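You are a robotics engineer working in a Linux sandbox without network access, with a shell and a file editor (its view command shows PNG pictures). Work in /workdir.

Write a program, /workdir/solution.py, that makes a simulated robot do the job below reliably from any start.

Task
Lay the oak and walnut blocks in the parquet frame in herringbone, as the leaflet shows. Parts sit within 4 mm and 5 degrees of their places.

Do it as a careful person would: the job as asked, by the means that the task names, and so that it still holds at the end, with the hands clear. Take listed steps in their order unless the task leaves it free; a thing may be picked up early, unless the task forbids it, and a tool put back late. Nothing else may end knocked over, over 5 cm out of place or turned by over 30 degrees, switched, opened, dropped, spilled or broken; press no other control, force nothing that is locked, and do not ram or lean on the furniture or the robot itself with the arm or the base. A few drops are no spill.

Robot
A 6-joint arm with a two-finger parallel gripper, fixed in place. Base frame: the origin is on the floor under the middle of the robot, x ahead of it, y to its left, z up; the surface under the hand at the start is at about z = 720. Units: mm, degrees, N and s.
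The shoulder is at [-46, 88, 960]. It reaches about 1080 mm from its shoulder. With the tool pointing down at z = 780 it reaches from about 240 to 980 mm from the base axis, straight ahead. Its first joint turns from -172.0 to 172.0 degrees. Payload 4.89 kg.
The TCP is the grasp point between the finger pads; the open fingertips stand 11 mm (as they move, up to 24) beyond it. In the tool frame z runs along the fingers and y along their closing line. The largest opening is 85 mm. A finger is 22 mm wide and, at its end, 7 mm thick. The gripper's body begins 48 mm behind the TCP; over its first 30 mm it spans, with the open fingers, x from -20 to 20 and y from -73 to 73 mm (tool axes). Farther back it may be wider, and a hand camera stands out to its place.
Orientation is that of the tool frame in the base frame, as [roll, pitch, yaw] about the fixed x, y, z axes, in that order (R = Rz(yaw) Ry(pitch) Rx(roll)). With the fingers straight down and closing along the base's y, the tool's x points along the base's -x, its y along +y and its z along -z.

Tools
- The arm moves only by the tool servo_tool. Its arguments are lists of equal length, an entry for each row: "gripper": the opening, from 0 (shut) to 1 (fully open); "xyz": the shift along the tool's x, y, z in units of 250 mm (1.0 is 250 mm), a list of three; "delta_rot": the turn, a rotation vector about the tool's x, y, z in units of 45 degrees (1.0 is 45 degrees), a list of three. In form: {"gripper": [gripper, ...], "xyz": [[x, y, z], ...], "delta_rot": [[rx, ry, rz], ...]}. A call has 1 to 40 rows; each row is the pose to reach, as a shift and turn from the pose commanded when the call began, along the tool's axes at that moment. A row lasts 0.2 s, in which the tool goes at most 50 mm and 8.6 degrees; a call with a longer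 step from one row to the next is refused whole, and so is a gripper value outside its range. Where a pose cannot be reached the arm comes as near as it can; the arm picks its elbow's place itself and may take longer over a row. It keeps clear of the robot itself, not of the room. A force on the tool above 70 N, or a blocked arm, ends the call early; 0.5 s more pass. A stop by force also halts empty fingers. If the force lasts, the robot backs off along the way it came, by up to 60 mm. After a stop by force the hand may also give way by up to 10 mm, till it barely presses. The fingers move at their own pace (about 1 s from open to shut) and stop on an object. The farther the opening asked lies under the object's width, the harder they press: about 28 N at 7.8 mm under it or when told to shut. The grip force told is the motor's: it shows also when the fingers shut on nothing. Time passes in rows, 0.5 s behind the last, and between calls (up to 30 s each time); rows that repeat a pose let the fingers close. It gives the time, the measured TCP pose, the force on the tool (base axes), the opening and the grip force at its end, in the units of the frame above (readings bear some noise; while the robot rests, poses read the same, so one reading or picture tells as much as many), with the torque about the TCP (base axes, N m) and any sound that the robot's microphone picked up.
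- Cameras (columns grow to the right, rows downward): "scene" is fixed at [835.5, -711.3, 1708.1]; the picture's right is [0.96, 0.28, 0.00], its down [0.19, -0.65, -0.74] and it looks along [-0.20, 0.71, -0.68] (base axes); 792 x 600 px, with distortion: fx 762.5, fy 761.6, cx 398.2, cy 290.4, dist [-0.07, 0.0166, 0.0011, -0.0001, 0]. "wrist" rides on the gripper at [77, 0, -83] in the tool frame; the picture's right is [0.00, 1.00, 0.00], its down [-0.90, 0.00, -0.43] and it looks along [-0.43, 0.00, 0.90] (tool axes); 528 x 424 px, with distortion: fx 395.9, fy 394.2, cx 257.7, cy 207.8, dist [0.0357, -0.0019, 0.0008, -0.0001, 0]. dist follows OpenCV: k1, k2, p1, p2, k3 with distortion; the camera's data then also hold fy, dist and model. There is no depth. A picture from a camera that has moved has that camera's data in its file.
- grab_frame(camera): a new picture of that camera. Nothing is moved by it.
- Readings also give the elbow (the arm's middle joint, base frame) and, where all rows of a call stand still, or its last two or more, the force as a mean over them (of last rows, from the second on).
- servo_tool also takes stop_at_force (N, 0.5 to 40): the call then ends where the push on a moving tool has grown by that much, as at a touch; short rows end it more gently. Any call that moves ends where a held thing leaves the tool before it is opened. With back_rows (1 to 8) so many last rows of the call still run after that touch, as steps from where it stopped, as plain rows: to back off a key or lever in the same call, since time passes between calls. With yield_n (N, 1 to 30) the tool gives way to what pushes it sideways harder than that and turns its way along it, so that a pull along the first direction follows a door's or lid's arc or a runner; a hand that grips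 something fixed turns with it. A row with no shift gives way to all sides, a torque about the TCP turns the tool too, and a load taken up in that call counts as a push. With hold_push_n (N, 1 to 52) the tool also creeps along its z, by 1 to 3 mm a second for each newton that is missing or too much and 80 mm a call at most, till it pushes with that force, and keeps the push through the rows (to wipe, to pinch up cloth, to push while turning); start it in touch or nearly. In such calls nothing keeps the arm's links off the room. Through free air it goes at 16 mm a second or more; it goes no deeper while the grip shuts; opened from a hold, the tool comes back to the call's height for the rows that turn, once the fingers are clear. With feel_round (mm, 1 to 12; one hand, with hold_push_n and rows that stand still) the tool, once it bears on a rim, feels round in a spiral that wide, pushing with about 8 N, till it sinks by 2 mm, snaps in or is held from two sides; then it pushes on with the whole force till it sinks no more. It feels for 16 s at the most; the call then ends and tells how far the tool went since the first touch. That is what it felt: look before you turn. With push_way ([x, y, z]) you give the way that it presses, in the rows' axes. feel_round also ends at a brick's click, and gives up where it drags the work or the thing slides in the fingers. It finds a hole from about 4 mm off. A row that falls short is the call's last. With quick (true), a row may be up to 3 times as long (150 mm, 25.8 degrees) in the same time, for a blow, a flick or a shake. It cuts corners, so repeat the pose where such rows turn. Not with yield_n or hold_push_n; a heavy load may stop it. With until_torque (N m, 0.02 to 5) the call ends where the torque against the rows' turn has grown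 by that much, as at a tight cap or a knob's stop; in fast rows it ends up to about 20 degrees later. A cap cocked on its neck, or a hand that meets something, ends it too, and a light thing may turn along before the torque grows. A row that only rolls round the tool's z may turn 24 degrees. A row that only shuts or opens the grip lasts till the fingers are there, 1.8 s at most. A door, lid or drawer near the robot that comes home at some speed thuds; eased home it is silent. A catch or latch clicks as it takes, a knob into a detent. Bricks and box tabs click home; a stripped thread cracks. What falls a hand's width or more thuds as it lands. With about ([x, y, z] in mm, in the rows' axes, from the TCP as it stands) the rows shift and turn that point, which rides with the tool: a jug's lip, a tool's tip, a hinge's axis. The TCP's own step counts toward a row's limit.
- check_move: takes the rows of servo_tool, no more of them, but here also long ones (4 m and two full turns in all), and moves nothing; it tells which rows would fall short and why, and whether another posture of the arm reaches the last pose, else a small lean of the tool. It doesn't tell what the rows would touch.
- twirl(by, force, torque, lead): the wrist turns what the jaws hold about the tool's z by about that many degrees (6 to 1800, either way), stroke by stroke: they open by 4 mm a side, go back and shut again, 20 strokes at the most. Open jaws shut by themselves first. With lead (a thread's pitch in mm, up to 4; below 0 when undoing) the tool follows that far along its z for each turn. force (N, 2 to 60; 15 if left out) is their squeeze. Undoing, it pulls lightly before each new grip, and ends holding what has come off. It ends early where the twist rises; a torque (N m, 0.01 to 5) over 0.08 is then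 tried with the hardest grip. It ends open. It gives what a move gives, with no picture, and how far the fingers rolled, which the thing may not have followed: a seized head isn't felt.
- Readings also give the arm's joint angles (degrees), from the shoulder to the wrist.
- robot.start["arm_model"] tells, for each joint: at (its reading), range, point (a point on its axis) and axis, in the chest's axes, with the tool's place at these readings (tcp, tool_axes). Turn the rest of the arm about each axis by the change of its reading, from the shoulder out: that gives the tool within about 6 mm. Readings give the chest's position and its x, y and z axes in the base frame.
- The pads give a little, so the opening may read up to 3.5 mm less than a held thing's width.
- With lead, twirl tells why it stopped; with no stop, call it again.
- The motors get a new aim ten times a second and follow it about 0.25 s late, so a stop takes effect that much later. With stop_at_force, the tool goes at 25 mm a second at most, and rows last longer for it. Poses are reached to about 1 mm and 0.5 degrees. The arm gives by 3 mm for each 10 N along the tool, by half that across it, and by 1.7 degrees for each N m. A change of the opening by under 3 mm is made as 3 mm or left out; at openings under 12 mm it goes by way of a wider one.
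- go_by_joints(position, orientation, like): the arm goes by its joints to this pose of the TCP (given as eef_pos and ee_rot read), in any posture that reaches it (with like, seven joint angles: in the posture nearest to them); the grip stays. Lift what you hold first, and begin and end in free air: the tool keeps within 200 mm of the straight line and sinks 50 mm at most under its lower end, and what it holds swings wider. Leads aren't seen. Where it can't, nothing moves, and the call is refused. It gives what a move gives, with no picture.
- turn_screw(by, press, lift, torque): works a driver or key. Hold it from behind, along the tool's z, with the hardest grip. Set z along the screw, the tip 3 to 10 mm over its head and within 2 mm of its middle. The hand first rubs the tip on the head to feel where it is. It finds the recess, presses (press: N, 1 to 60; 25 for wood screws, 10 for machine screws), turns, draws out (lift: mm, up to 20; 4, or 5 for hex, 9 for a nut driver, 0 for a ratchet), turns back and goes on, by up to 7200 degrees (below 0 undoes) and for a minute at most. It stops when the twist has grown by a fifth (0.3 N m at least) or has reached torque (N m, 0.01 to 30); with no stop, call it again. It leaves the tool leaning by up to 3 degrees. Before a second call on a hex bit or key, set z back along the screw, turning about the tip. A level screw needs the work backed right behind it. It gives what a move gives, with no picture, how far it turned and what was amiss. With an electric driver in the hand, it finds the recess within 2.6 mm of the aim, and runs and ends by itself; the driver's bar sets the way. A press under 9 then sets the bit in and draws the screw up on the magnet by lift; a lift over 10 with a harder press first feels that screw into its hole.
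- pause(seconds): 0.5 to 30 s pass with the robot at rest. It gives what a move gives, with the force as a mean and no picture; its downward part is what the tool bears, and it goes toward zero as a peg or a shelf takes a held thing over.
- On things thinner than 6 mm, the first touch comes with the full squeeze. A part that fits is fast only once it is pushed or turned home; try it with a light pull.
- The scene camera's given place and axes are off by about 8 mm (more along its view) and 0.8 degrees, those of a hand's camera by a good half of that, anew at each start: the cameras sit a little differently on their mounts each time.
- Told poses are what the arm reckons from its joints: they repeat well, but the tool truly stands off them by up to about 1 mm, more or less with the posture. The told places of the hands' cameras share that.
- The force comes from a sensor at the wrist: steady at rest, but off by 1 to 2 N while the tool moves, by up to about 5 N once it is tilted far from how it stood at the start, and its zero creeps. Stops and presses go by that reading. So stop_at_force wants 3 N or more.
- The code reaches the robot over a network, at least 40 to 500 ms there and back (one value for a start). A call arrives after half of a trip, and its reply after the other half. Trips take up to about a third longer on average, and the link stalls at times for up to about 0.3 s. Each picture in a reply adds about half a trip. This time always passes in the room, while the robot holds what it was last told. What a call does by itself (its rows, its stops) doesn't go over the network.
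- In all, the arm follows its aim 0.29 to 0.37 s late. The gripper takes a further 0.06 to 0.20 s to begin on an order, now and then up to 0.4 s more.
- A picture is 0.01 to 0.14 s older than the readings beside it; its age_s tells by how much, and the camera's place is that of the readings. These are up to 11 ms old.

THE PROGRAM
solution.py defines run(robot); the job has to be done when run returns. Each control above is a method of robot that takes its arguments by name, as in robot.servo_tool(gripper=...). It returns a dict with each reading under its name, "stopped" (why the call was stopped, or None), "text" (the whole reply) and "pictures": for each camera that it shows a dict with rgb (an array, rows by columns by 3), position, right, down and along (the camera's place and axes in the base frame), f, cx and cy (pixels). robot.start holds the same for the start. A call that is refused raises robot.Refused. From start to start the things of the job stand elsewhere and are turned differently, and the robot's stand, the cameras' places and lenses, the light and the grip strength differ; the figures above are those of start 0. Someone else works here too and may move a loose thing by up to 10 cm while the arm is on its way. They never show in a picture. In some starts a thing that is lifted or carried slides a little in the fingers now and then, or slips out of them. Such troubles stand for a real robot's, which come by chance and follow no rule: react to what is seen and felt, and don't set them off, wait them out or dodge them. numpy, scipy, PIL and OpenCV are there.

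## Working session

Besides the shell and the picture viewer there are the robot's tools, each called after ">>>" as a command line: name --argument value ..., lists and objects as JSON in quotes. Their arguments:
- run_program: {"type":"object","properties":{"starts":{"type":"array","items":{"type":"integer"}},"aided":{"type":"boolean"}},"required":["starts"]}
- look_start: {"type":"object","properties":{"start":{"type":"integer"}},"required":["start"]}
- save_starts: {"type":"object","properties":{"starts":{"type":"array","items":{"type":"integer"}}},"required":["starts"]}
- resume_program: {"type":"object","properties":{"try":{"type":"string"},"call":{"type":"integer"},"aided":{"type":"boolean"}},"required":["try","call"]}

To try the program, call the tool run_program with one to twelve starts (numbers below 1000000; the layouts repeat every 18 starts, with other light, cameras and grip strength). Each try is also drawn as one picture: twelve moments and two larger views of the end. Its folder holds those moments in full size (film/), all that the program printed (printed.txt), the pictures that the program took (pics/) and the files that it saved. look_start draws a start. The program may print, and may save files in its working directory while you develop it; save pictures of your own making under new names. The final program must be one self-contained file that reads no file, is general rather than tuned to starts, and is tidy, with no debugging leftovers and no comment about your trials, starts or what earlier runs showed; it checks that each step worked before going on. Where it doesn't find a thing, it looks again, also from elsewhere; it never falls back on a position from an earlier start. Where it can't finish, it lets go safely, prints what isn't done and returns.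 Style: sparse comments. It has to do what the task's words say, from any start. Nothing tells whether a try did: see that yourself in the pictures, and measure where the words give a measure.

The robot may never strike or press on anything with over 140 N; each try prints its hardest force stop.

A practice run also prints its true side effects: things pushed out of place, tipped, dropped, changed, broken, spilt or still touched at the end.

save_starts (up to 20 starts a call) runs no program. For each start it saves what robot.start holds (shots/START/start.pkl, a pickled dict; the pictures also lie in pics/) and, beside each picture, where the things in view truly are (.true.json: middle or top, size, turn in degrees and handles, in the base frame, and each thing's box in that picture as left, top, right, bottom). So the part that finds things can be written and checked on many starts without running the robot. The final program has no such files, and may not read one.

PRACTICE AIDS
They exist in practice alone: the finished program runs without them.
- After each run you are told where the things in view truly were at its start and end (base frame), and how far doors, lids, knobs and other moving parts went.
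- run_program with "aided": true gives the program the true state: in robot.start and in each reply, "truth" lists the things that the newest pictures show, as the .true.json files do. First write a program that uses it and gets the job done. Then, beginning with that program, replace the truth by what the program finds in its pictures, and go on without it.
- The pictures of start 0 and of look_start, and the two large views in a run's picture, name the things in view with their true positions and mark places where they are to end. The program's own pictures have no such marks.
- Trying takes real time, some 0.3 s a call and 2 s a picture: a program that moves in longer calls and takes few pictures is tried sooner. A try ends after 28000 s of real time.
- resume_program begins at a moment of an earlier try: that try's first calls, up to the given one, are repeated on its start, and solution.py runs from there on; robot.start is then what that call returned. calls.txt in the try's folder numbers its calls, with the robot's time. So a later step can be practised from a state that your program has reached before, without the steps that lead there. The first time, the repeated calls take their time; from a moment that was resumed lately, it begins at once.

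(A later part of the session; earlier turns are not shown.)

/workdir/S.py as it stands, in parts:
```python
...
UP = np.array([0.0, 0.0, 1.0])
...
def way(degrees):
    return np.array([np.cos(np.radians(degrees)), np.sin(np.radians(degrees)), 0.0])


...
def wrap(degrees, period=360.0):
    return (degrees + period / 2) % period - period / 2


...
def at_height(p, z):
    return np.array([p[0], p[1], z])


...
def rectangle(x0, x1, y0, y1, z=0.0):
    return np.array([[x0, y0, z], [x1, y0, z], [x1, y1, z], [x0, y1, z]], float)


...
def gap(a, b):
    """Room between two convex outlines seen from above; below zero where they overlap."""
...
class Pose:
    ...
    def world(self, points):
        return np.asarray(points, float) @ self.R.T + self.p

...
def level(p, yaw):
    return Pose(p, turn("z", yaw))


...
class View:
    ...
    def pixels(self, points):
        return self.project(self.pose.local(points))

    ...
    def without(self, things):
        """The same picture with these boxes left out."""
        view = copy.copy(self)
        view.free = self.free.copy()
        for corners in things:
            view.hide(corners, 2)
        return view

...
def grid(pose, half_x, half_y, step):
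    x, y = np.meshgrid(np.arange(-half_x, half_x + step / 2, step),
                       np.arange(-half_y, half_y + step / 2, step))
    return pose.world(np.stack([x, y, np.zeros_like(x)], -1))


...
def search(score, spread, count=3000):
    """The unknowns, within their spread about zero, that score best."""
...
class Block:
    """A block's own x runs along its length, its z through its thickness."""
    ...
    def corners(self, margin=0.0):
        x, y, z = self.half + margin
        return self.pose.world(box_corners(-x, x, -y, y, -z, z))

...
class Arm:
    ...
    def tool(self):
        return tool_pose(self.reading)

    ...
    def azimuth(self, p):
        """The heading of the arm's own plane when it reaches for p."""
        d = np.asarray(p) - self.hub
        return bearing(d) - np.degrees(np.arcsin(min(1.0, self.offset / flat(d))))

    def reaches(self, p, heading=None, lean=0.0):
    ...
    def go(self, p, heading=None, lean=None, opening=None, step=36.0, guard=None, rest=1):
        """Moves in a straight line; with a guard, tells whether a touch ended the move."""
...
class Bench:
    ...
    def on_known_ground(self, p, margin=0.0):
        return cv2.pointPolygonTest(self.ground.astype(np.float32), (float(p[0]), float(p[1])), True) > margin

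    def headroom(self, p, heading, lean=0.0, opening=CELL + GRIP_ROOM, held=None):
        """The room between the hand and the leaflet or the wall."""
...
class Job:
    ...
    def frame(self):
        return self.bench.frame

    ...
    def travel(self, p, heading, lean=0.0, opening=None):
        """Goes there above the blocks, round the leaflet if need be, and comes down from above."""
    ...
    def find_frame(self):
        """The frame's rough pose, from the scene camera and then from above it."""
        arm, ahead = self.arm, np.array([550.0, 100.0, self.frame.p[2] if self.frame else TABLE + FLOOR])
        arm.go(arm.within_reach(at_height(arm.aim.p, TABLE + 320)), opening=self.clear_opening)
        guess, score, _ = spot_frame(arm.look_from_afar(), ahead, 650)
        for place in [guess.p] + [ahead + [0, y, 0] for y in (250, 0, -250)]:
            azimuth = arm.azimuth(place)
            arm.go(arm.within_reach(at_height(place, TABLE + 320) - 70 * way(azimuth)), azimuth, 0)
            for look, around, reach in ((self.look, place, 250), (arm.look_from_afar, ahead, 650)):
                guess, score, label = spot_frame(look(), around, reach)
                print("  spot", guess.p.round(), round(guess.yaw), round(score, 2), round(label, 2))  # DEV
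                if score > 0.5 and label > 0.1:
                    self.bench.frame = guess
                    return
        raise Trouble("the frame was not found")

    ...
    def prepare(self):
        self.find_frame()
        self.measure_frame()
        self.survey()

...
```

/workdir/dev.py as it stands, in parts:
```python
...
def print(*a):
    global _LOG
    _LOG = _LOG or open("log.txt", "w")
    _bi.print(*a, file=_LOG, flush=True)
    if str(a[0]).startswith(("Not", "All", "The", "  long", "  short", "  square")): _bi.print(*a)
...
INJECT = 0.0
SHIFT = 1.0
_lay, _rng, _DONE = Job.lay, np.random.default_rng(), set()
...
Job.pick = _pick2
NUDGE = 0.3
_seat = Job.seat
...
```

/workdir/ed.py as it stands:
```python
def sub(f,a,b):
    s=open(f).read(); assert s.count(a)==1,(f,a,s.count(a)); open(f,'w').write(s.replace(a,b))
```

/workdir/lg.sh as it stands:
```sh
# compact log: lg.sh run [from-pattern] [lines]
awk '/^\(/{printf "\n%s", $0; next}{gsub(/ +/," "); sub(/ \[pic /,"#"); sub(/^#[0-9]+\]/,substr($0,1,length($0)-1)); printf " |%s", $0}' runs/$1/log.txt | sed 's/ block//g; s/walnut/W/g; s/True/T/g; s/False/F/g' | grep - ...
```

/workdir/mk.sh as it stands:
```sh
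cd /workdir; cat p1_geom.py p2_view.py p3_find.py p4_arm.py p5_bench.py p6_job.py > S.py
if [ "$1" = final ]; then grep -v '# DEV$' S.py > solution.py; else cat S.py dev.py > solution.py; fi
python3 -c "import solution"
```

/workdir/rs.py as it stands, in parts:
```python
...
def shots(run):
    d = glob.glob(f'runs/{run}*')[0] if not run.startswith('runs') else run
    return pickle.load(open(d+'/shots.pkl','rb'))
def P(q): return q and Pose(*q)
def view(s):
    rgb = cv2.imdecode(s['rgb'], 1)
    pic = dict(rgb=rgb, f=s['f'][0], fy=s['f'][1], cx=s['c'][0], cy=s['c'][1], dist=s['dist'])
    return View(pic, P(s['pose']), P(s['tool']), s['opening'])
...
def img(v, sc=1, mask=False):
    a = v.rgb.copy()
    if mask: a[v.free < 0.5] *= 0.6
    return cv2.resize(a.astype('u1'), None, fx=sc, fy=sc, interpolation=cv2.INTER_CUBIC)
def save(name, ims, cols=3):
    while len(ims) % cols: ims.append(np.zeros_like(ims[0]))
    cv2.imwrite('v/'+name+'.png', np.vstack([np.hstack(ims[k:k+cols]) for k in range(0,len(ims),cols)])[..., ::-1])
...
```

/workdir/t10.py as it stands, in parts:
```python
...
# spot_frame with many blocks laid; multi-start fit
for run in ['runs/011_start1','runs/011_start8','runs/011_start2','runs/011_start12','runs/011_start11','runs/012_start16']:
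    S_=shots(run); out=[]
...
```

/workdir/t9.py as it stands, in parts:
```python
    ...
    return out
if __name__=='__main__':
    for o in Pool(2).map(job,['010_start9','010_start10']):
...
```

>>> run_program --starts '[15,13,14,17]' --aided true

```text
start 15: the program ran to its end; ended at 1035 s after 571 calls; force stops 0; side effects: none; picture: runs/013_start15/film.png
truly, at the start (base frame, mm): short oak block middle [221.0, 794.0, 730.0], turned -160.0 degrees; square oak block middle [513.0, 678.0, 730.0], turned 6.0 degrees; long walnut block middle [624.0, 278.0, 730.0], turned -54.0 degrees; long walnut block middle [692.0, 386.0, 730.0], turned -144.0 degrees; long walnut block middle [762.0, 134.0, 730.0], turned -143.0 degrees; short walnut block middle [870.0, 358.0, 730.0], turned -53.0 degrees; square walnut block middle [510.0, 302.0, 730.0], turned 148.0 degrees; square oak block middle [447.0, 736.0, 730.0], turned 106.0 degrees; short oak block middle [358.0, 570.0, 730.0], turned -166.0 degrees; long oak block middle [242.0, 603.0, 730.0], turned -39.0 degrees; long oak block middle [421.0, 643.0, 730.0], turned -32.0 degrees; long oak block middle [367.0, 852.0, 730.0], turned 143.0 degrees; long oak block middle [705.0, 592.0, 730.0], turned 120.0 degrees; square walnut block middle [776.0, 453.0, 730.0], turned -95.0 degrees; short walnut block middle [764.0, 262.0, 730.0], turned -6.0 degrees; long walnut block middle [925.0, 492.0, 730.0], turned 31.0 degrees
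truly, at the end (base frame, mm): short oak block middle [651.0, 486.0, 750.0], turned -44.0 degrees; square oak block middle [539.0, 596.0, 750.0], turned 136.0 degrees; long walnut block middle [588.0, 547.0, 750.0], turned 46.0 degrees; long walnut block middle [539.0, 547.0, 750.0], turned -134.0 degrees; long walnut block middle [490.0, 547.0, 750.0], turned -134.0 degrees; short walnut block middle [553.0, 411.0, 750.0], turned 45.0 degrees; square walnut block middle [662.0, 523.0, 750.0], turned 46.0 degrees; square oak block middle [688.0, 499.0, 750.0], turned 136.0 degrees; short oak block middle [576.0, 609.0, 750.0], turned 136.0 degrees; long oak block middle [515.0, 473.0, 750.0], turned 136.0 degrees; long oak block middle [564.0, 473.0, 750.0], turned -44.0 degrees; long oak block middle [466.0, 472.0, 750.0], turned -44.0 degrees; long oak block middle [614.0, 474.0, 750.0], turned -44.0 degrees; square walnut block middle [516.0, 423.0, 750.0], turned -135.0 degrees; short walnut block middle [625.0, 535.0, 750.0], turned 46.0 degrees; long walnut block middle [589.0, 399.0, 750.0], turned 46.0 degrees
All 16 blocks are laid.
time 1034.4 creep [-1.8  1.9] 0.55
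worst xy, z, yaw, tilt [2.  0.  0.7 0. ]

start 13: the program ran to its end; ended at 1015 s after 559 calls; force stops 0; side effects: none; picture: runs/013_start13/film.png
truly, at the start (base frame, mm): short oak block middle [399.0, 603.0, 730.0], turned 60.0 degrees; square oak block middle [301.0, 568.0, 730.0], turned 62.0 degrees; long walnut block middle [653.0, 141.0, 730.0], turned 162.0 degrees; long walnut block middle [586.0, 79.0, 730.0], turned -55.0 degrees; long walnut block middle [428.0, 177.0, 730.0], turned 128.0 degrees; short walnut block middle [864.0, 217.0, 730.0], turned -19.0 degrees; square walnut block middle [675.0, 23.0, 730.0], turned 118.0 degrees; square oak block middle [513.0, 702.0, 730.0], turned -128.0 degrees; short oak block middle [231.0, 519.0, 730.0], turned 65.0 degrees; long oak block middle [280.0, 376.0, 730.0], turned -32.0 degrees; long oak block middle [377.0, 439.0, 730.0], turned -41.0 degrees; long oak block middle [409.0, 487.0, 730.0], turned -45.0 degrees; long oak block middle [502.0, 572.0, 730.0], turned -87.0 degrees; square walnut block middle [782.0, 35.0, 730.0], turned 146.0 degrees; short walnut block middle [831.0, 140.0, 730.0], turned -62.0 degrees; long walnut block middle [736.0, 201.0, 730.0], turned -84.0 degrees
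truly, at the end (base frame, mm): short oak block middle [541.0, 430.0, 750.0], turned -45.0 degrees; square oak block middle [504.0, 418.0, 750.0], turned -45.0 degrees; long walnut block middle [553.0, 368.0, 750.0], turned -135.0 degrees; long walnut block middle [554.0, 220.0, 750.0], turned 45.0 degrees; long walnut block middle [504.0, 368.0, 750.0], turned -135.0 degrees; short walnut block middle [590.0, 356.0, 750.0], turned 45.0 degrees; square walnut block middle [627.0, 344.0, 750.0], turned 45.0 degrees; square oak block middle [652.0, 319.0, 750.0], turned 135.0 degrees; short oak block middle [615.0, 307.0, 750.0], turned -45.0 degrees; long oak block middle [430.0, 294.0, 750.0], turned -45.0 degrees; long oak block middle [579.0, 294.0, 750.0], turned -45.0 degrees; long oak block middle [529.0, 294.0, 750.0], turned -45.0 degrees; long oak block middle [479.0, 294.0, 750.0], turned 135.0 degrees; square walnut block middle [479.0, 244.0, 750.0], turned -135.0 degrees; short walnut block middle [517.0, 233.0, 750.0], turned 45.0 degrees; long walnut block middle [455.0, 368.0, 750.0], turned 45.0 degrees
All 16 blocks are laid.
time 1014.9 creep [-0.2 -0. ] -0.08
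worst xy, z, yaw, tilt [2.1 0.  0.1 0. ]

start 14: the program ran to its end; ended at 1085 s after 626 calls; force stops 0; side effects: none; picture: runs/013_start14/film.png
truly, at the start (base frame, mm): short oak block middle [253.0, 597.0, 730.0], turned -15.0 degrees; square oak block middle [300.0, 450.0, 730.0], turned 0.0 degrees; long walnut block middle [641.0, 151.0, 730.0], turned -56.0 degrees; long walnut block middle [823.0, 101.0, 730.0], turned -153.0 degrees; long walnut block middle [761.0, 208.0, 730.0], turned -12.0 degrees; short walnut block middle [720.0, 63.0, 730.0], turned 130.0 degrees; square walnut block middle [1027.0, 270.0, 730.0], turned 174.0 degrees; square oak block middle [542.0, 732.0, 730.0], turned 71.0 degrees; short oak block middle [394.0, 789.0, 730.0], turned -3.0 degrees; long oak block middle [382.0, 468.0, 730.0], turned -50.0 degrees; long oak block middle [456.0, 554.0, 730.0], turned -28.0 degrees; long oak block middle [349.0, 637.0, 730.0], turned -46.0 degrees; long oak block middle [493.0, 629.0, 730.0], turned -62.0 degrees; square walnut block middle [809.0, 290.0, 730.0], turned 173.0 degrees; short walnut block middle [902.0, 202.0, 730.0], turned 170.0 degrees; long walnut block middle [958.0, 381.0, 730.0], turned 34.0 degrees
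truly, at the end (base frame, mm): short oak block middle [687.0, 378.0, 750.0], turned 135.0 degrees; square oak block middle [575.0, 489.0, 750.0], turned -45.0 degrees; long walnut block middle [575.0, 440.0, 750.0], turned 45.0 degrees; long walnut block middle [526.0, 440.0, 750.0], turned -135.0 degrees; long walnut block middle [624.0, 440.0, 750.0], turned 45.0 degrees; short walnut block middle [661.0, 428.0, 750.0], turned -135.0 degrees; square walnut block middle [550.0, 315.0, 750.0], turned -135.0 degrees; square oak block middle [724.0, 390.0, 750.0], turned 135.0 degrees; short oak block middle [612.0, 502.0, 750.0], turned 135.0 degrees; long oak block middle [600.0, 366.0, 750.0], turned 136.0 degrees; long oak block middle [649.0, 366.0, 750.0], turned -45.0 degrees; long oak block middle [501.0, 365.0, 750.0], turned 135.0 degrees; long oak block middle [550.0, 366.0, 750.0], turned 135.0 degrees; square walnut block middle [698.0, 416.0, 750.0], turned -135.0 degrees; short walnut block middle [588.0, 304.0, 750.0], turned -135.0 degrees; long walnut block middle [625.0, 290.0, 750.0], turned 45.0 degrees
All 16 blocks are laid.
time 1085.2 creep [-1.1  1.3] 0.15
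worst xy, z, yaw, tilt [  1.9   0.    1.  180. ]

start 17: the program ran to its end; ended at 1134 s after 599 calls; force stops 0; side effects: none; picture: runs/013_start17/film.png
truly, at the start (base frame, mm): short oak block middle [562.0, 762.0, 730.0], turned 109.0 degrees; square oak block middle [548.0, 519.0, 730.0], turned 99.0 degrees; long walnut block middle [700.0, 142.0, 730.0], turned -55.0 degrees; long walnut block middle [871.0, 17.0, 730.0], turned -150.0 degrees; long walnut block middle [790.0, 264.0, 730.0], turned -144.0 degrees; short walnut block middle [859.0, 177.0, 730.0], turned -19.0 degrees; square walnut block middle [779.0, 49.0, 730.0], turned -145.0 degrees; square oak block middle [489.0, 649.0, 730.0], turned -74.0 degrees; short oak block middle [325.0, 579.0, 730.0], turned 83.0 degrees; long oak block middle [384.0, 466.0, 730.0], turned -61.0 degrees; long oak block middle [866.0, 459.0, 730.0], turned 133.0 degrees; long oak block middle [460.0, 492.0, 730.0], turned -42.0 degrees; long oak block middle [590.0, 637.0, 730.0], turned 56.0 degrees; square walnut block middle [990.0, 173.0, 730.0], turned -126.0 degrees; short walnut block middle [1051.0, 238.0, 730.0], turned -125.0 degrees; long walnut block middle [948.0, 257.0, 730.0], turned 32.0 degrees
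truly, at the end (base frame, mm): short oak block middle [683.0, 501.0, 750.0], turned -45.0 degrees; square oak block middle [646.0, 489.0, 750.0], turned 135.0 degrees; long walnut block middle [695.0, 439.0, 750.0], turned 45.0 degrees; long walnut block middle [695.0, 291.0, 750.0], turned -135.0 degrees; long walnut block middle [646.0, 439.0, 750.0], turned -135.0 degrees; short walnut block middle [732.0, 427.0, 750.0], turned 45.0 degrees; square walnut block middle [769.0, 415.0, 750.0], turned -135.0 degrees; square oak block middle [793.0, 390.0, 750.0], turned -45.0 degrees; short oak block middle [757.0, 378.0, 750.0], turned -45.0 degrees; long oak block middle [621.0, 365.0, 750.0], turned 135.0 degrees; long oak block middle [572.0, 365.0, 750.0], turned 135.0 degrees; long oak block middle [720.0, 365.0, 750.0], turned -45.0 degrees; long oak block middle [670.0, 365.0, 750.0], turned -45.0 degrees; square walnut block middle [621.0, 316.0, 750.0], turned -135.0 degrees; short walnut block middle [658.0, 303.0, 750.0], turned -135.0 degrees; long walnut block middle [597.0, 439.0, 750.0], turned 45.0 degrees
All 16 blocks are laid.
time 1133.8 creep [-0.1  0.1] -0.15
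worst xy, z, yaw, tilt [2.3 0.  0.3 0. ]
```

```bash
cd /workdir && for s in 15 13 14 17; do echo == $s; grep -E "^!|stray|truth|put down|SLID|down touched|survey|snug F|snug True 0.8|  spot" runs/013_start$s/log.txt | sed 's/ block//' | tr '\n' '|' | tr -s ' '; echo; done; python3 - <<'E'
import re,glob,numpy as np
# frame creep trail in start 15
x=np.zeros(3)
for l in open('/workdir/runs/013_start15/log.txt'):
    if l.startswith(('  frame','  hover','! ','   snug')): print(l.strip()[:60], end=' | ')
    if l.startswith('('): pass
E
```

```text
== 15
 spot [574. 502. 740.] -45 1.08 0.47|survey 16 [-39. 255. -20.] 0.24 []|! shifted 50 348 3| spot [547. 475. 740.] -135 0.82 0.06| spot [574. 498. 740.] -45 1.11 0.49|! dropped short oak [546. 470. 934.]| stray short oak [537.6 468.2 750.2] 1 42 0.9 1.1| truth [([537.0, 469.0, 750.0], -137.0, 0)]|! nudged [ 0. -11. 0.]|! dropped square oak [537. 522. 878.]| stray square oak [569.8 521.2 750.2] 2 -47 0.94 1.06| truth [([569.0, 522.0, 750.0], 134.0, 0)]|! nudged [10. -0. 0.]|! shifted 100 99 -2| spot [547. 478. 740.] -135 0.71 0.07| spot [574. 502. 740.] -45 0.96 0.49|! nudged [ 5. -7. 0.]|! shifted 100 181 7| spot [547. 478. 740.] -135 0.77 0.07| spot [574. 504. 740.] -45 0.8 0.48| snug False 0.15 2.5 [ 3.2 0.2 -0.3]|! nudged [ 0. -5. 0.]|! shifted 50 328 -4| spot [547. 478. 740.] -135 0.65 0.07| spot [574. 510. 740.] -42 0.82 0.38|! nudged [ 0. -3. 0.]|! dropped short walnut [871. 357. 812.]|! shifted 20 149 1|
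== 13
 spot [529. 319. 740.] -45 0.96 0.49|survey 16 [ 25. 263. -20.] 0.22 []|! shifted 100 70 5| spot [508. 301. 740.] -135 0.73 0.11| spot [511. 301. 740.] -135 0.72 0.11|! dropped short oak [483. 329. 934.]| spot [529. 319. 740.] -45 0.95 0.47| stray short oak [478.9 322.1 749.5] 2 -49 0.87 0.97| truth [([479.0, 323.0, 750.0], -48.0, 0)]|! dropped short oak [540. 423. 791.]| stray short oak [541.6 426.9 748.8] 2 -44 1.0 1.09| truth [([541.0, 427.0, 750.0], -43.0, 0)]|! nudged [ 6. -10. 0.]|! shifted 20 294 1|! dropped long walnut [652. 142. 812.]|! nudged [11. 0. 0.]|! dropped square walnut [674. 22. 812.]|! shifted 8 114 0|! dropped short oak [231. 519. 812.]|! shifted 20 270 1| snug True 0.8 -0.7 [-0.1 -1. 0.2]|! shifted 50 260 9| spot [514. 298. 740.] -138 0.63 0.01| spot [510. 376. 740.] 45 0.67 0.02| spot [530. 320. 740.] -45 0.56 0.49| held SLID [ 0.1 -0. -3.2] [-0. 0.1 0. ] 0.82 0.98|
== 14
 spot [604. 394. 740.] -45 1.03 0.33|survey 16 [-22. 196. -20.] 0.24 []|! shifted 100 69 10| spot [601. 388. 740.] -45 1.08 0.37|! nudged [ 0. -10. 0.]|! nudged [11. -0. 0.]|! shifted 50 109 5| spot [580. 370. 740.] -135 0.56 0.07| spot [588. 378. 740.] -135 0.65 0.08| spot [574. 366. 740.] -135 0.38 0.08| spot [588. 378. 740.] -45 0.77 0.09| spot [572. 358. 740.] -135 0.53 0.0| spot [592. 376. 740.] -45 1.21 0.37|! nudged [11. -0. 0.]|! nudged [ 11. -12. 0.]|! shifted 50 265 0| spot [580. 370. 740.] -135 0.71 0.07| spot [592. 378. 740.] -135 0.58 0.09| spot [578. 368. 740.] -135 0.62 0.08| spot [592. 378. 740.] -45 0.68 0.09| spot [572. 358. 740.] -135 0.53 0.0| spot [592. 376. 740.] -45 1.12 0.37|! dropped square oak [724. 388. 812.]| stray square oak [645.8 317.1 748.2] 5 -34 0.99 1.07| truth [([646.0, 318.0, 750.0], 146.0, 180)]| held SLID [-0.4 0.1 0.1] [-0. -3.8 0.1] 0.7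 0.97| snug False 0.15 2.3 [ 2.9 -0.2 0.2]|! dropped long oak [494. 415. 812.]| held SLID [-0.3 0.1 -3.2] [-0. 3.5 -0. ] 0.78 0.98|! shifted 20 95 3| spot [580. 370. 740.] -135 0.44 0.03| spot [588. 382. 740.] -135 0.48 0.04| spot [574. 368. 740.] -135 0.37 0.07| spot [592. 378. 740.] -45 0.69 0.09| spot [574. 358. 740.] -135 0.51 0.0| spot [592. 376. 740.] -45 1.1 0.39|! shifted 20 208 -2|
== 17
 spot [676. 391. 740.] -45 1.07 0.34|survey 16 [ 40. 258. -20.] 0.24 []|! shifted 50 10 -8|! dropped short oak [561. 761. 811.]| spot [670. 388. 739.] -45 1.08 0.35|! dropped long walnut [788. 264. 810.]|! shifted 100 231 15| spot [652. 373. 739.] -135 0.61 0.07| spot [666. 396. 739.] -45 0.82 0.49|! shifted 20 209 -3|! dropped square oak [702. 454. 812.]| stray square oak [669.4 484.6 768.3] 3 32 0.99 1.16| truth [([670.0, 485.0, 770.0], -58.0, 0)]|! nudged [ -0. -12. 0.]|! shifted 20 34 0|! nudged [-0. -5. 0.]|! dropped square walnut [802. 243. 810.]|! nudged [7. 0. 0.]|! shifted 8 195 1| snug True 0.8 -5.7 [1.3 0.6 0.1]| snug True 0.8 -3.9 [ 0.8 0.3 -0.9]| down touched [ 2.1 0.8 -0.7]|
! shifted 50 348 3 | hover [ 0.  -0.7] 0.03 0.12 | frame [-18.4  12. ] -3.09 0.39 | ! dropped short oak block [546. 470. 934.] | frame [ -2.1 -10.2] -0.2 0.82 | frame [-0.2  0.3] 0.07 0.87 | hover [-0.5 -0.3] -0.05 1.0 | snug True 0.15 -0.0 [ 0.9  0.6 -0.7] | snug True 0.15 -0.4 [ 0.3 -0.4 -0.4] | frame [0.6 0.6] 0.09 0.86 | ! nudged [  0. -11.   0.] | hover [-1.1 -0.3] -0.11 1.0 | ! dropped square oak block [537. 522. 878.] | frame [0.4 0. ] 0.09 0.87 | hover [ 0.2 -0.3] 0.02 0.91 | frame [0.  0.5] -0.01 0.87 | hover [-0.3 -0.4] 0.05 0.9 | snug True 0.15 -0.4 [ 1.6  0.5 -0.5] | snug True 0.15 0.7 [ 0.6  0.2 -0.3] | frame [0.5 0.6] -0.16 0.88 | hover [-0.2 -0.4] -0.03 0.87 | snug True 0.15 1.1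 [ 0.4  0.  -1.1] | snug True 0.15 0.6 [ 0.6 -0.7 -0.7] | frame [-1.1  0.5] 0.23 0.88 | ! nudged [10. -0.  0.] | ! shifted 100 99 -2 | hover [-0.4 -0. ] 0.02 0.01 | frame [ 16.6 -13.9] 2.03 0.35 | frame [ -1.1 -11.5] -0.16 0.82 | frame [-0.3  0.2] 0.07 0.84 | hover [-0.3 -0.7] 0.17 0.83 | snug True 0.15 -0.1 [ 2.3  0.3 -0.7] | snug True 0.15 0.4 [ 1.1 -1.6 -0.4] | frame [0.3 0.8] -0.12 0.89 | hover [-0.1 -0.3] -0.03 0.9 | snug True 0.15 0.5 [ 1.1 -0.4  0.3] | snug True 0.15 0.2 [ 0.5 -1.2 -0.6] | frame [0.2 0.2] 0.08 0.9 | hover [-0.5  0.1] -0.15 0.79 | snug True 0.15 0.4 [ 2.3  0.4 -0.1] | snug True 0.15 -0.3 [ 1.3 -0.8 -1.1] | frame [ 0.7 -0.3] 0.07 0.87 | hover [-1.5 -0. ] 0.02 0.86 | snug True 0.15 -0.2 [ 2.7 -0.1 -0.2] | snug True 0.15 0.0 [ 1.8 -0.2 -0.4] | frame [1.4 0.3] 0.07 0.87 | ! nudged [ 5. -7.  0.] | ! shifted 100 181 7 | hover [0.4 0.5] -0.04 0.08 | frame [ 1.4 23. ] -7.33 0.19 | frame [  0.8 -13.6] -0.11 0.81 | frame [0.1 0.2] 0.09 0.84 | hover [0.5 0.2] 0.08 0.71 | snug False 0.15 2.5 [ 3.2  0.2 -0.3] | snug True 0.15 1.6 [ 2.  -0.3 -0.3] | frame [-1.3  0.7] 0.4 0.87 | ! nudged [ 0. -5.  0.] | hover [-0.6  0.3] -0.12 0.83 | snug True 0.15 0.8 [ 2.   0.4 -0.3] | snug True 0.15 -0.1 [ 1.8 -0.6 -0.6] | frame [ 1.  -0.1] 0.06 0.88 | hover [-1.   0.2] -0.01 0.86 | snug True 0.15 0.5 [ 1.6  0.4 -0.1] | snug True 0.15 0.2 [ 1.8 -0.6 -0.2] | frame [ 1.  -0.5] 0.02 0.87 | hover [0.1 0.2] -0.18 1.0 | snug True 0.15 1.1 [ 2.1  0.3 -0.9] | snug True 0.15 0.2 [ 1.5 -1.2 -0.3] | frame [-0.4  0.7] 0.2 0.85 | ! shifted 50 328 -4 | hover [ 0.  -2.2] 0.04 0.04 | frame [3.8 4.7] 4.57 0.34 | frame [  3.9 -17. ] -2.72 0.82 | frame [-0.2  0.1] 0.1 0.83 | hover [ 0.  -0.1] -0.24 1.0 | snug True 0.15 0.4 [ 1.5 -0.2 -0.4] | snug True 0.15 0.4 [ 0.9 -0.6 -0.2] | frame [-0.2 -0.1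] 0.27 0.87 | ! nudged [ 0. -3.  0.] | hover [-0.2  0.1] -0.07 0.98 | snug True 0.15 1.0 [ 0.6 -1.3 -0.4] | snug True 0.15 -0.3 [ 1.3 -0.9 -0.5] | frame [0.1 0.2] 0.09 0.84 | hover [0.5 0.2] -0.19 1.0 | snug True 0.15 1.1 [ 0.1 -0.9 -0.2] | snug True 0.15 1.3 [ 1.7 -0.7 -0.2] | frame [-0.4 -0.3] 0.14 0.83 | ! dropped short walnut block [871. 357. 812.] | frame [-0.1  0.2] -0.05 0.83 | hover [-0.  -0.2] -0.07 0.85 | snug True 0.15 1.0 [ 0.5 -1.6 -1.1] | snug True 0.15 0.7 [ 1.6 -0.1 -0.7] | frame [ 0.1 -0.1] 0.05 0.82 | frame [0.  0.3] 0.01 0.8 | ! shifted 20 149 1 | hover [3.2 0.3] -0.11 0.79 | frame [ 13.8 -10.7] -0.59 0.78 | frame [ 0.3 -0.3] 0.14 0.81 | hover [-0.2 -0.1] -0.06 1.0 | snug True 0.15 1.1 [ 1.7 -0.2 -0.6] | snug True 0.15 -0.0 [ 1.  -1.6 -1.3] | frame [-0.   0.1] 0.02 0.89 | 
```

```bash
cd /workdir && grep -B3 -m3 "\-135 0" runs/013_start15/log.txt | grep pic; grep -B2 "  spot" runs/013_start14/log.txt | grep pic | head -4;  python3 - <<'E'
from rs import *
import re
L=open('runs/013_start15/log.txt').read().split('\n')
idx=[int(re.search(r'pic (\d+)',L[i-1]).group(1)) for i,l in enumerate(L) if l.startswith('  spot') and 'pic' in L[i-1]]
print(idx)
S_=shots('013_start15'); ims=[]
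for i in idx[:3]:
    s=S_[i]; v=view(s)
    if s['held']:
        v=v.without([Block(s['held'][0],s['held'][1],v.tool*P(s['held'][2])).corners(2)])
    ims.append(img(v,1,True))
save('a',ims)
E
```

```text
      [pic 12]
      [pic 13]
      [pic 38]
      [pic 39]
      [pic 55]
      [pic 56]
      [pic 0]
      [pic 12]
      [pic 31]
      [pic 32]
[0, 13, 39, 56, 73]
```

View /workdir/v/a.png

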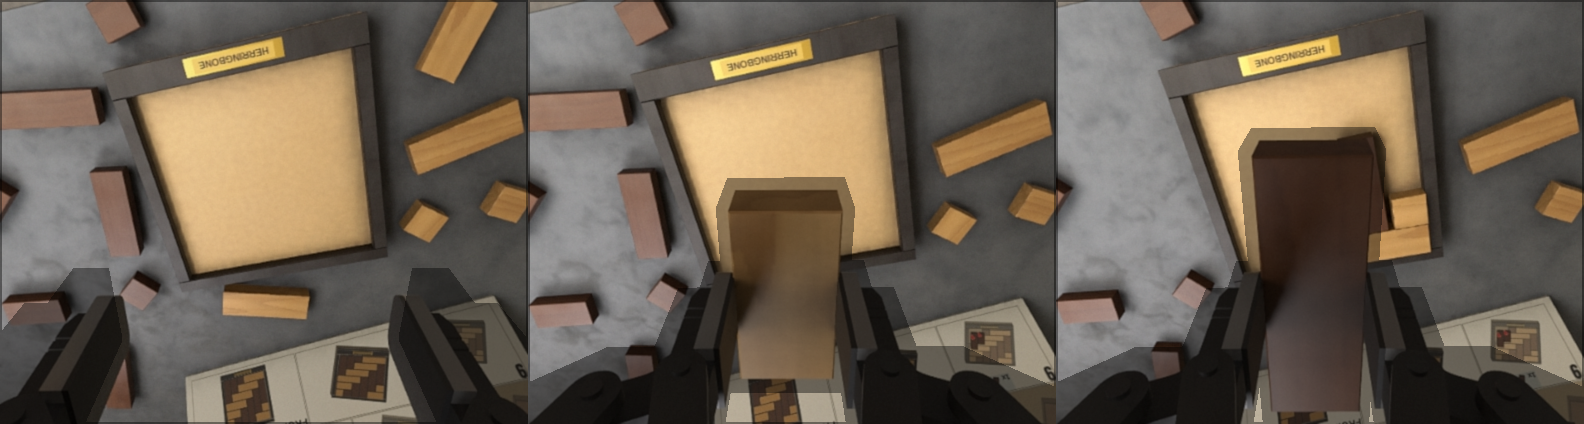

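```bash
cd /workdir && grep -h -A3 -E "stray.* (8[4-9]|90) -?[0-9]+ [01]\.[0-9]+ " runs/011_start12/log.txt runs/010_start10/log.txt | grep -E "stray|pic"; python3 - <<'E'
from rs import *
import re
ims=[]
for run in ['runs/011_start12','runs/010_start10','runs/010_start11']:
    L=open(run+'/log.txt').read().split('\n'); S_=shots(run)
    for i,l in enumerate(L):
        m=re.match(r'  stray .* block \[\s*([\d.]+)\s+([\d.]+)\s+([\d.]+)\s*\] (\d+) ',l)
        if m and int(m.group(4))>80 and 'pic' in L[i+2]:
            k=int(re.search(r'pic (\d+)',L[i+2]).group(1)); v=view(S_[k])
            if v.tool.p[2]>900: continue
            c=v.pixels(np.array([float(m.group(j)) for j in (1,2,3)])).round().astype(int)
            a=np.pad(v.rgb,((100,100),(100,100),(0,0)))[c[1]+100-95:c[1]+100+95,c[0]+100-65:c[0]+100+65]
            a=(255*(a/255)**0.7).astype('u1')
            ims.append(cv2.resize(a,None,fx=3.5,fy=3.5,interpolation=cv2.INTER_CUBIC))
print(len(ims)); save('a',ims[:4],4)
E
```

```text
  stray long walnut block [595.  391.2 757.9] 87 45 1.0 1.12
      [pic 66]
  stray long walnut block [416.2 643.8 736.7] 89 51 0.99 1.1
  stray square oak block [582.9 643.6 738.3] 90 -151 0.99 1.12
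      [pic 29]
  stray square oak block [516.1 628.5 738.1] 89 -46 0.99 1.2
  stray long walnut block [710.8 315.2 738.6] 87 4 0.99 1.1
  stray long oak block [466.4 554.8 738.2] 90 50 0.99 1.18
3
```

View /workdir/v/a.png

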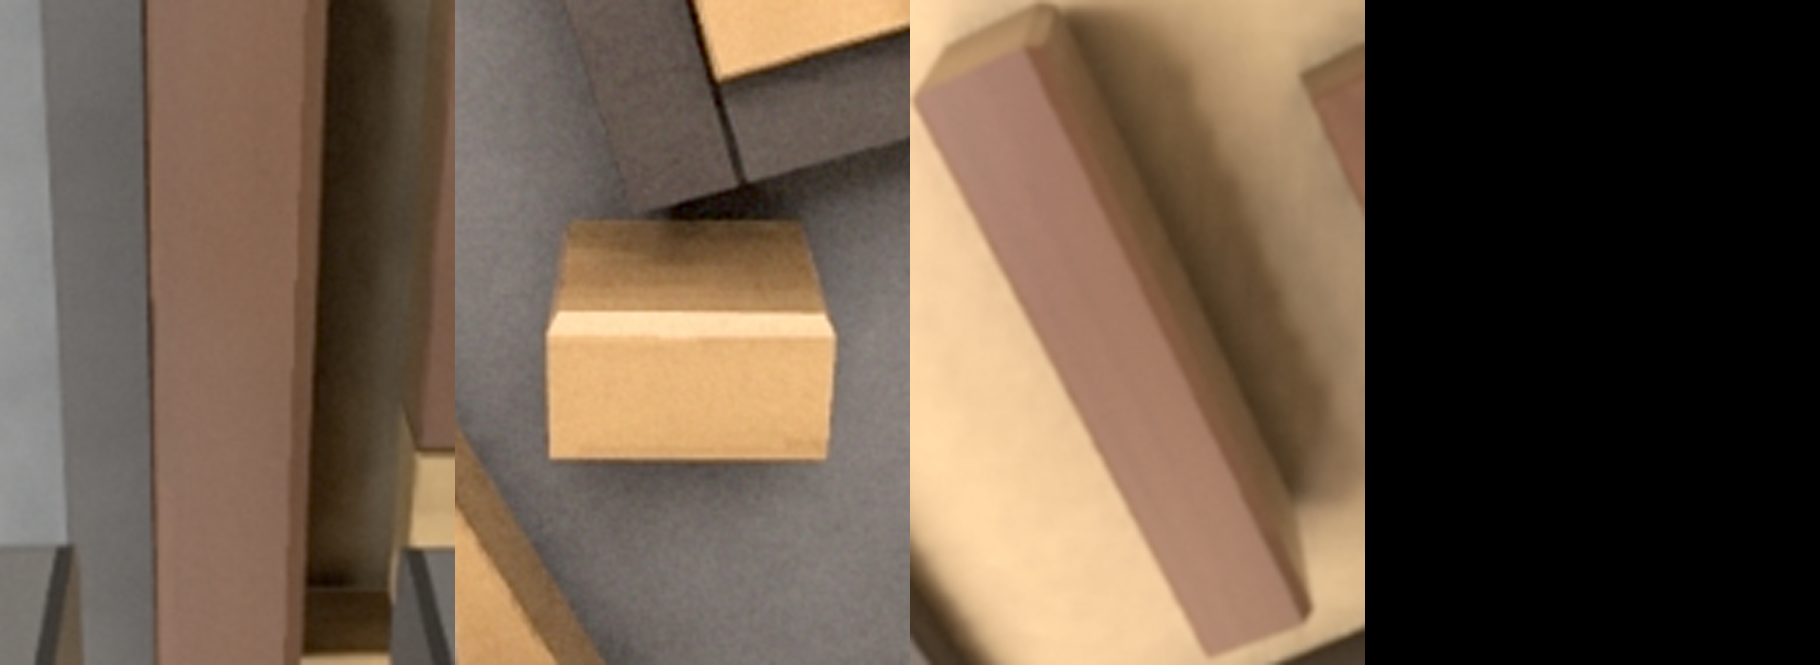

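```bash
cd /workdir; cat > t11.py <<'E'
from rs import *
import re,sys
def grips(run):
    L=open(run+'/log.txt').read().split('\n'); out=[]; k=None; flip=None
    for i,l in enumerate(L):
        m=re.search(r'pic (\d+)',l)
        if m: k=int(m.group(1))
        m=re.match(r'  grip (\w+) (\w+) block \[\s*([\d.]+)\s+([\d.]+)\s+([\d.]+)\s*\] (\w+)',l)
        if m: out.append((k,m.group(1),m.group(2),np.array([float(m.group(j)) for j in (3,4,5)]),m.group(6)=='True'))
    return out
def crop(v,p,w=70,h=70,f=3.0):
    c=v.pixels(p).round().astype(int)
    a=np.pad(v.rgb,((200,200),(200,200),(0,0)))[c[1]+200-h:c[1]+200+h,c[0]+200-w:c[0]+200+w]
    a=(255*(a/255)**0.7).astype('u1')
    return cv2.resize(a,None,fx=f,fy=f,interpolation=cv2.INTER_CUBIC)
if __name__=='__main__':
    ims=[]
    for run in ['runs/011_start11','runs/013_start14']:
        S_=shots(run)
        for k,n,w,p,pl in grips(run):
            if n=='square':
                a=crop(view(S_[k]),p); cv2.putText(a,f'{run[-2:]} {k} {p.round()}',(5,20),0,0.6,(255,0,255),2); ims.append(a)
    save('a',ims,4)
E
python3 t11.py
```

```text
(no output)
```

View /workdir/v/a.png

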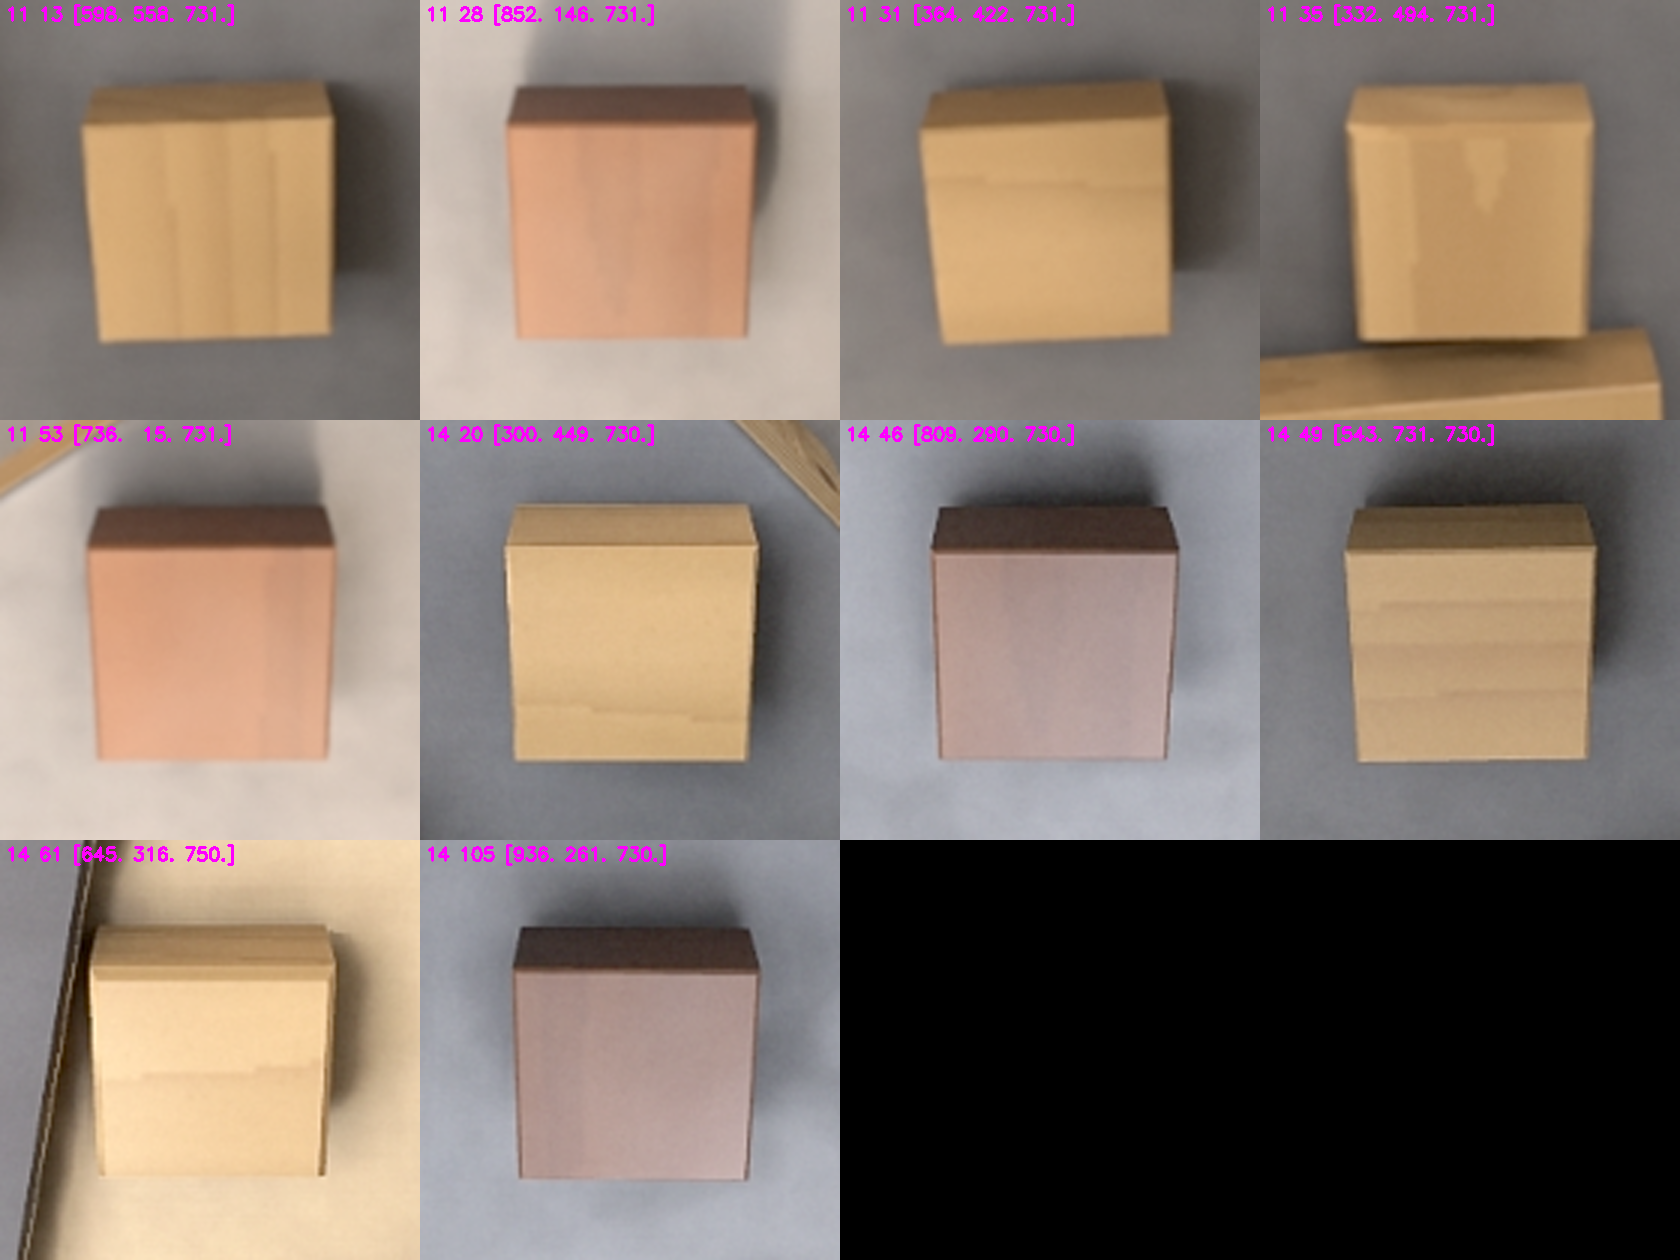

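```bash
cd /workdir
python3 - <<'E'
from ed import sub
sub('p6_job.py','''                if score > 0.5 and label > 0.1:''','''                if score > 0.5 and label > 0.1 and (not self.frame or abs(wrap(guess.yaw - self.frame.yaw)) < 60):''')
E
sed -i 's/^SHIFT = 1.0/SHIFT = 0.0/; s/^NUDGE = 0.3/NUDGE = 0.0/' dev.py; bash mk.sh; cat > x1.py <<'E'

def run(robot):
    job = Job(robot); job.prepare()
    arm, bench = job.arm, job.bench
    solids = bench.solids(); best = (-1e9,)
    for p in grid(job.frame, 450, 240, 20.0).reshape(-1, 3):
        for h in arm.azimuth(p) + np.array([0, -45, 45, 90, -90]):
            if bench.on_known_ground(p, 10) and bench.on_known_ground(p + 100 * way(h), 0) and arm.reaches(p, h, -75):
                o = level(p, h).world(rectangle(-20, 190, -45, 45))
                s = min(min(gap(o, q) for q, _ in solids), bench.headroom(p + 20 * UP, h, -75) - 20)
                if s > best[0]: best = (s, p, h)
    print(best)
    _, p, h = best
    for lean in (-45, -55, -65, -75, 35, 45, 55):
        q, hh = (p, h) if lean < 0 else (p + 130 * way(h), h)
        job.travel(at_height(q, bench.table + 120), hh, 0, 35)
        arm.go(arm.aim.p, lean=lean)
        t = arm.go(at_height(q, bench.table + 10), step=3, guard=3.5, rest=0)
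        a = np.radians(abs(lean))
        print(lean, t, round(arm.tool.p[2] - bench.table, 1), "tips", round(23.4 * np.cos(a) + 11 * np.sin(a), 1), arm.reading["torque"], np.round(arm.reading["joint angles"]))
        robot.grab_frame(camera="scene")
        arm.go(at_height(q, bench.table + 120))
        arm.go(arm.aim.p, lean=0)
E
cat S.py x1.py > solution.py
```

```text
(no output)
```

>>> run_program --starts '[8]'

```text
start 8: the program ran to its end; ended at 167 s after 68 calls; force stops 0; side effects: none; picture: runs/014_start8/film.png
truly, at the start (base frame, mm): short oak block middle [518.0, 638.0, 730.0], turned -10.0 degrees; square oak block middle [619.0, 605.0, 730.0], turned 54.0 degrees; long walnut block middle [639.0, 185.0, 730.0], turned 103.0 degrees; long walnut block middle [741.0, 142.0, 730.0], turned -116.0 degrees; long walnut block middle [500.0, 247.0, 730.0], turned -39.0 degrees; short walnut block middle [715.0, 316.0, 730.0], turned 17.0 degrees; square walnut block middle [686.0, 70.0, 730.0], turned -42.0 degrees; square oak block middle [406.0, 566.0, 730.0], turned 140.0 degrees; short oak block middle [303.0, 622.0, 730.0], turned -43.0 degrees; long oak block middle [593.0, 716.0, 730.0], turned 37.0 degrees; long oak block middle [413.0, 852.0, 730.0], turned 29.0 degrees; long oak block middle [271.0, 780.0, 730.0], turned -118.0 degrees; long oak block middle [389.0, 358.0, 730.0], turned 131.0 degrees; square walnut block middle [790.0, 427.0, 730.0], turned 119.0 degrees; short walnut block middle [826.0, 344.0, 730.0], turned -7.0 degrees; long walnut block middle [909.0, 218.0, 730.0], turned 61.0 degrees
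truly, at the end (base frame, mm): short oak block middle [518.0, 638.0, 730.0], turned -10.0 degrees; square oak block middle [619.0, 605.0, 730.0], turned 54.0 degrees; long walnut block middle [639.0, 185.0, 730.0], turned 103.0 degrees; long walnut block middle [741.0, 142.0, 730.0], turned -116.0 degrees; long walnut block middle [500.0, 247.0, 730.0], turned -39.0 degrees; short walnut block middle [715.0, 316.0, 730.0], turned 17.0 degrees; square walnut block middle [686.0, 70.0, 730.0], turned -42.0 degrees; square oak block middle [406.0, 566.0, 730.0], turned 140.0 degrees; short oak block middle [303.0, 622.0, 730.0], turned -43.0 degrees; long oak block middle [593.0, 716.0, 730.0], turned 37.0 degrees; long oak block middle [413.0, 852.0, 730.0], turned 29.0 degrees; long oak block middle [389.0, 358.0, 730.0], turned 131.0 degrees; square walnut block middle [790.0, 427.0, 730.0], turned 119.0 degrees; short walnut block middle [826.0, 344.0, 730.0], turned -7.0 degrees; long walnut block middle [909.0, 218.0, 730.0], turned 61.0 degrees; parquet frame middle [560.0, 419.0, 736.0], turned -45.0 degrees
  spot [571. 421. 740.] -45 1.05 0.45
frame [564.5 423.  739.9] -45.16 [ 80.1   1.4 -89.3] 0.91
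survey 16 [117. 236. -20.] 0.24 []
(8.609920829654925, array([303.73619038, 741.9111668 , 739.86      ]), np.float64(-28.063505525779476))
-45 True 24.0 tips 24.3 [-0.02, -0.02, 0.01] [ 49.  58.   0.  72. 117.  46.  72.]
-55 True 22.2 tips 22.4 [-0.02, 0.0, 0.02] [ 47.  60.   0.  70. 111.  38.  66.]
-65 True 19.6 tips 19.9 [-0.03, -0.03, 0.01] [ 46.  64.   0.  67. 100.  30.  55.]
-75 True 29.5 tips 16.7 [-0.04, -0.07, -0.07] [45. 66.  0. 62. 80. 23. 40.]
35 True 25.5 tips 25.5 [-0.06, -0.07, -0.01] [ 63.  58.   0.  69. 127. 125.  91.]
45 True 24.5 tips 24.3 [-0.1, -0.14, -0.03] [ 65.  61.   0.  68. 125. 135.  94.]
55 True 22.6 tips 22.4 [-0.19, -0.16, -0.09] [ 67.  64.   0.  66. 123. 144.  99.]
```

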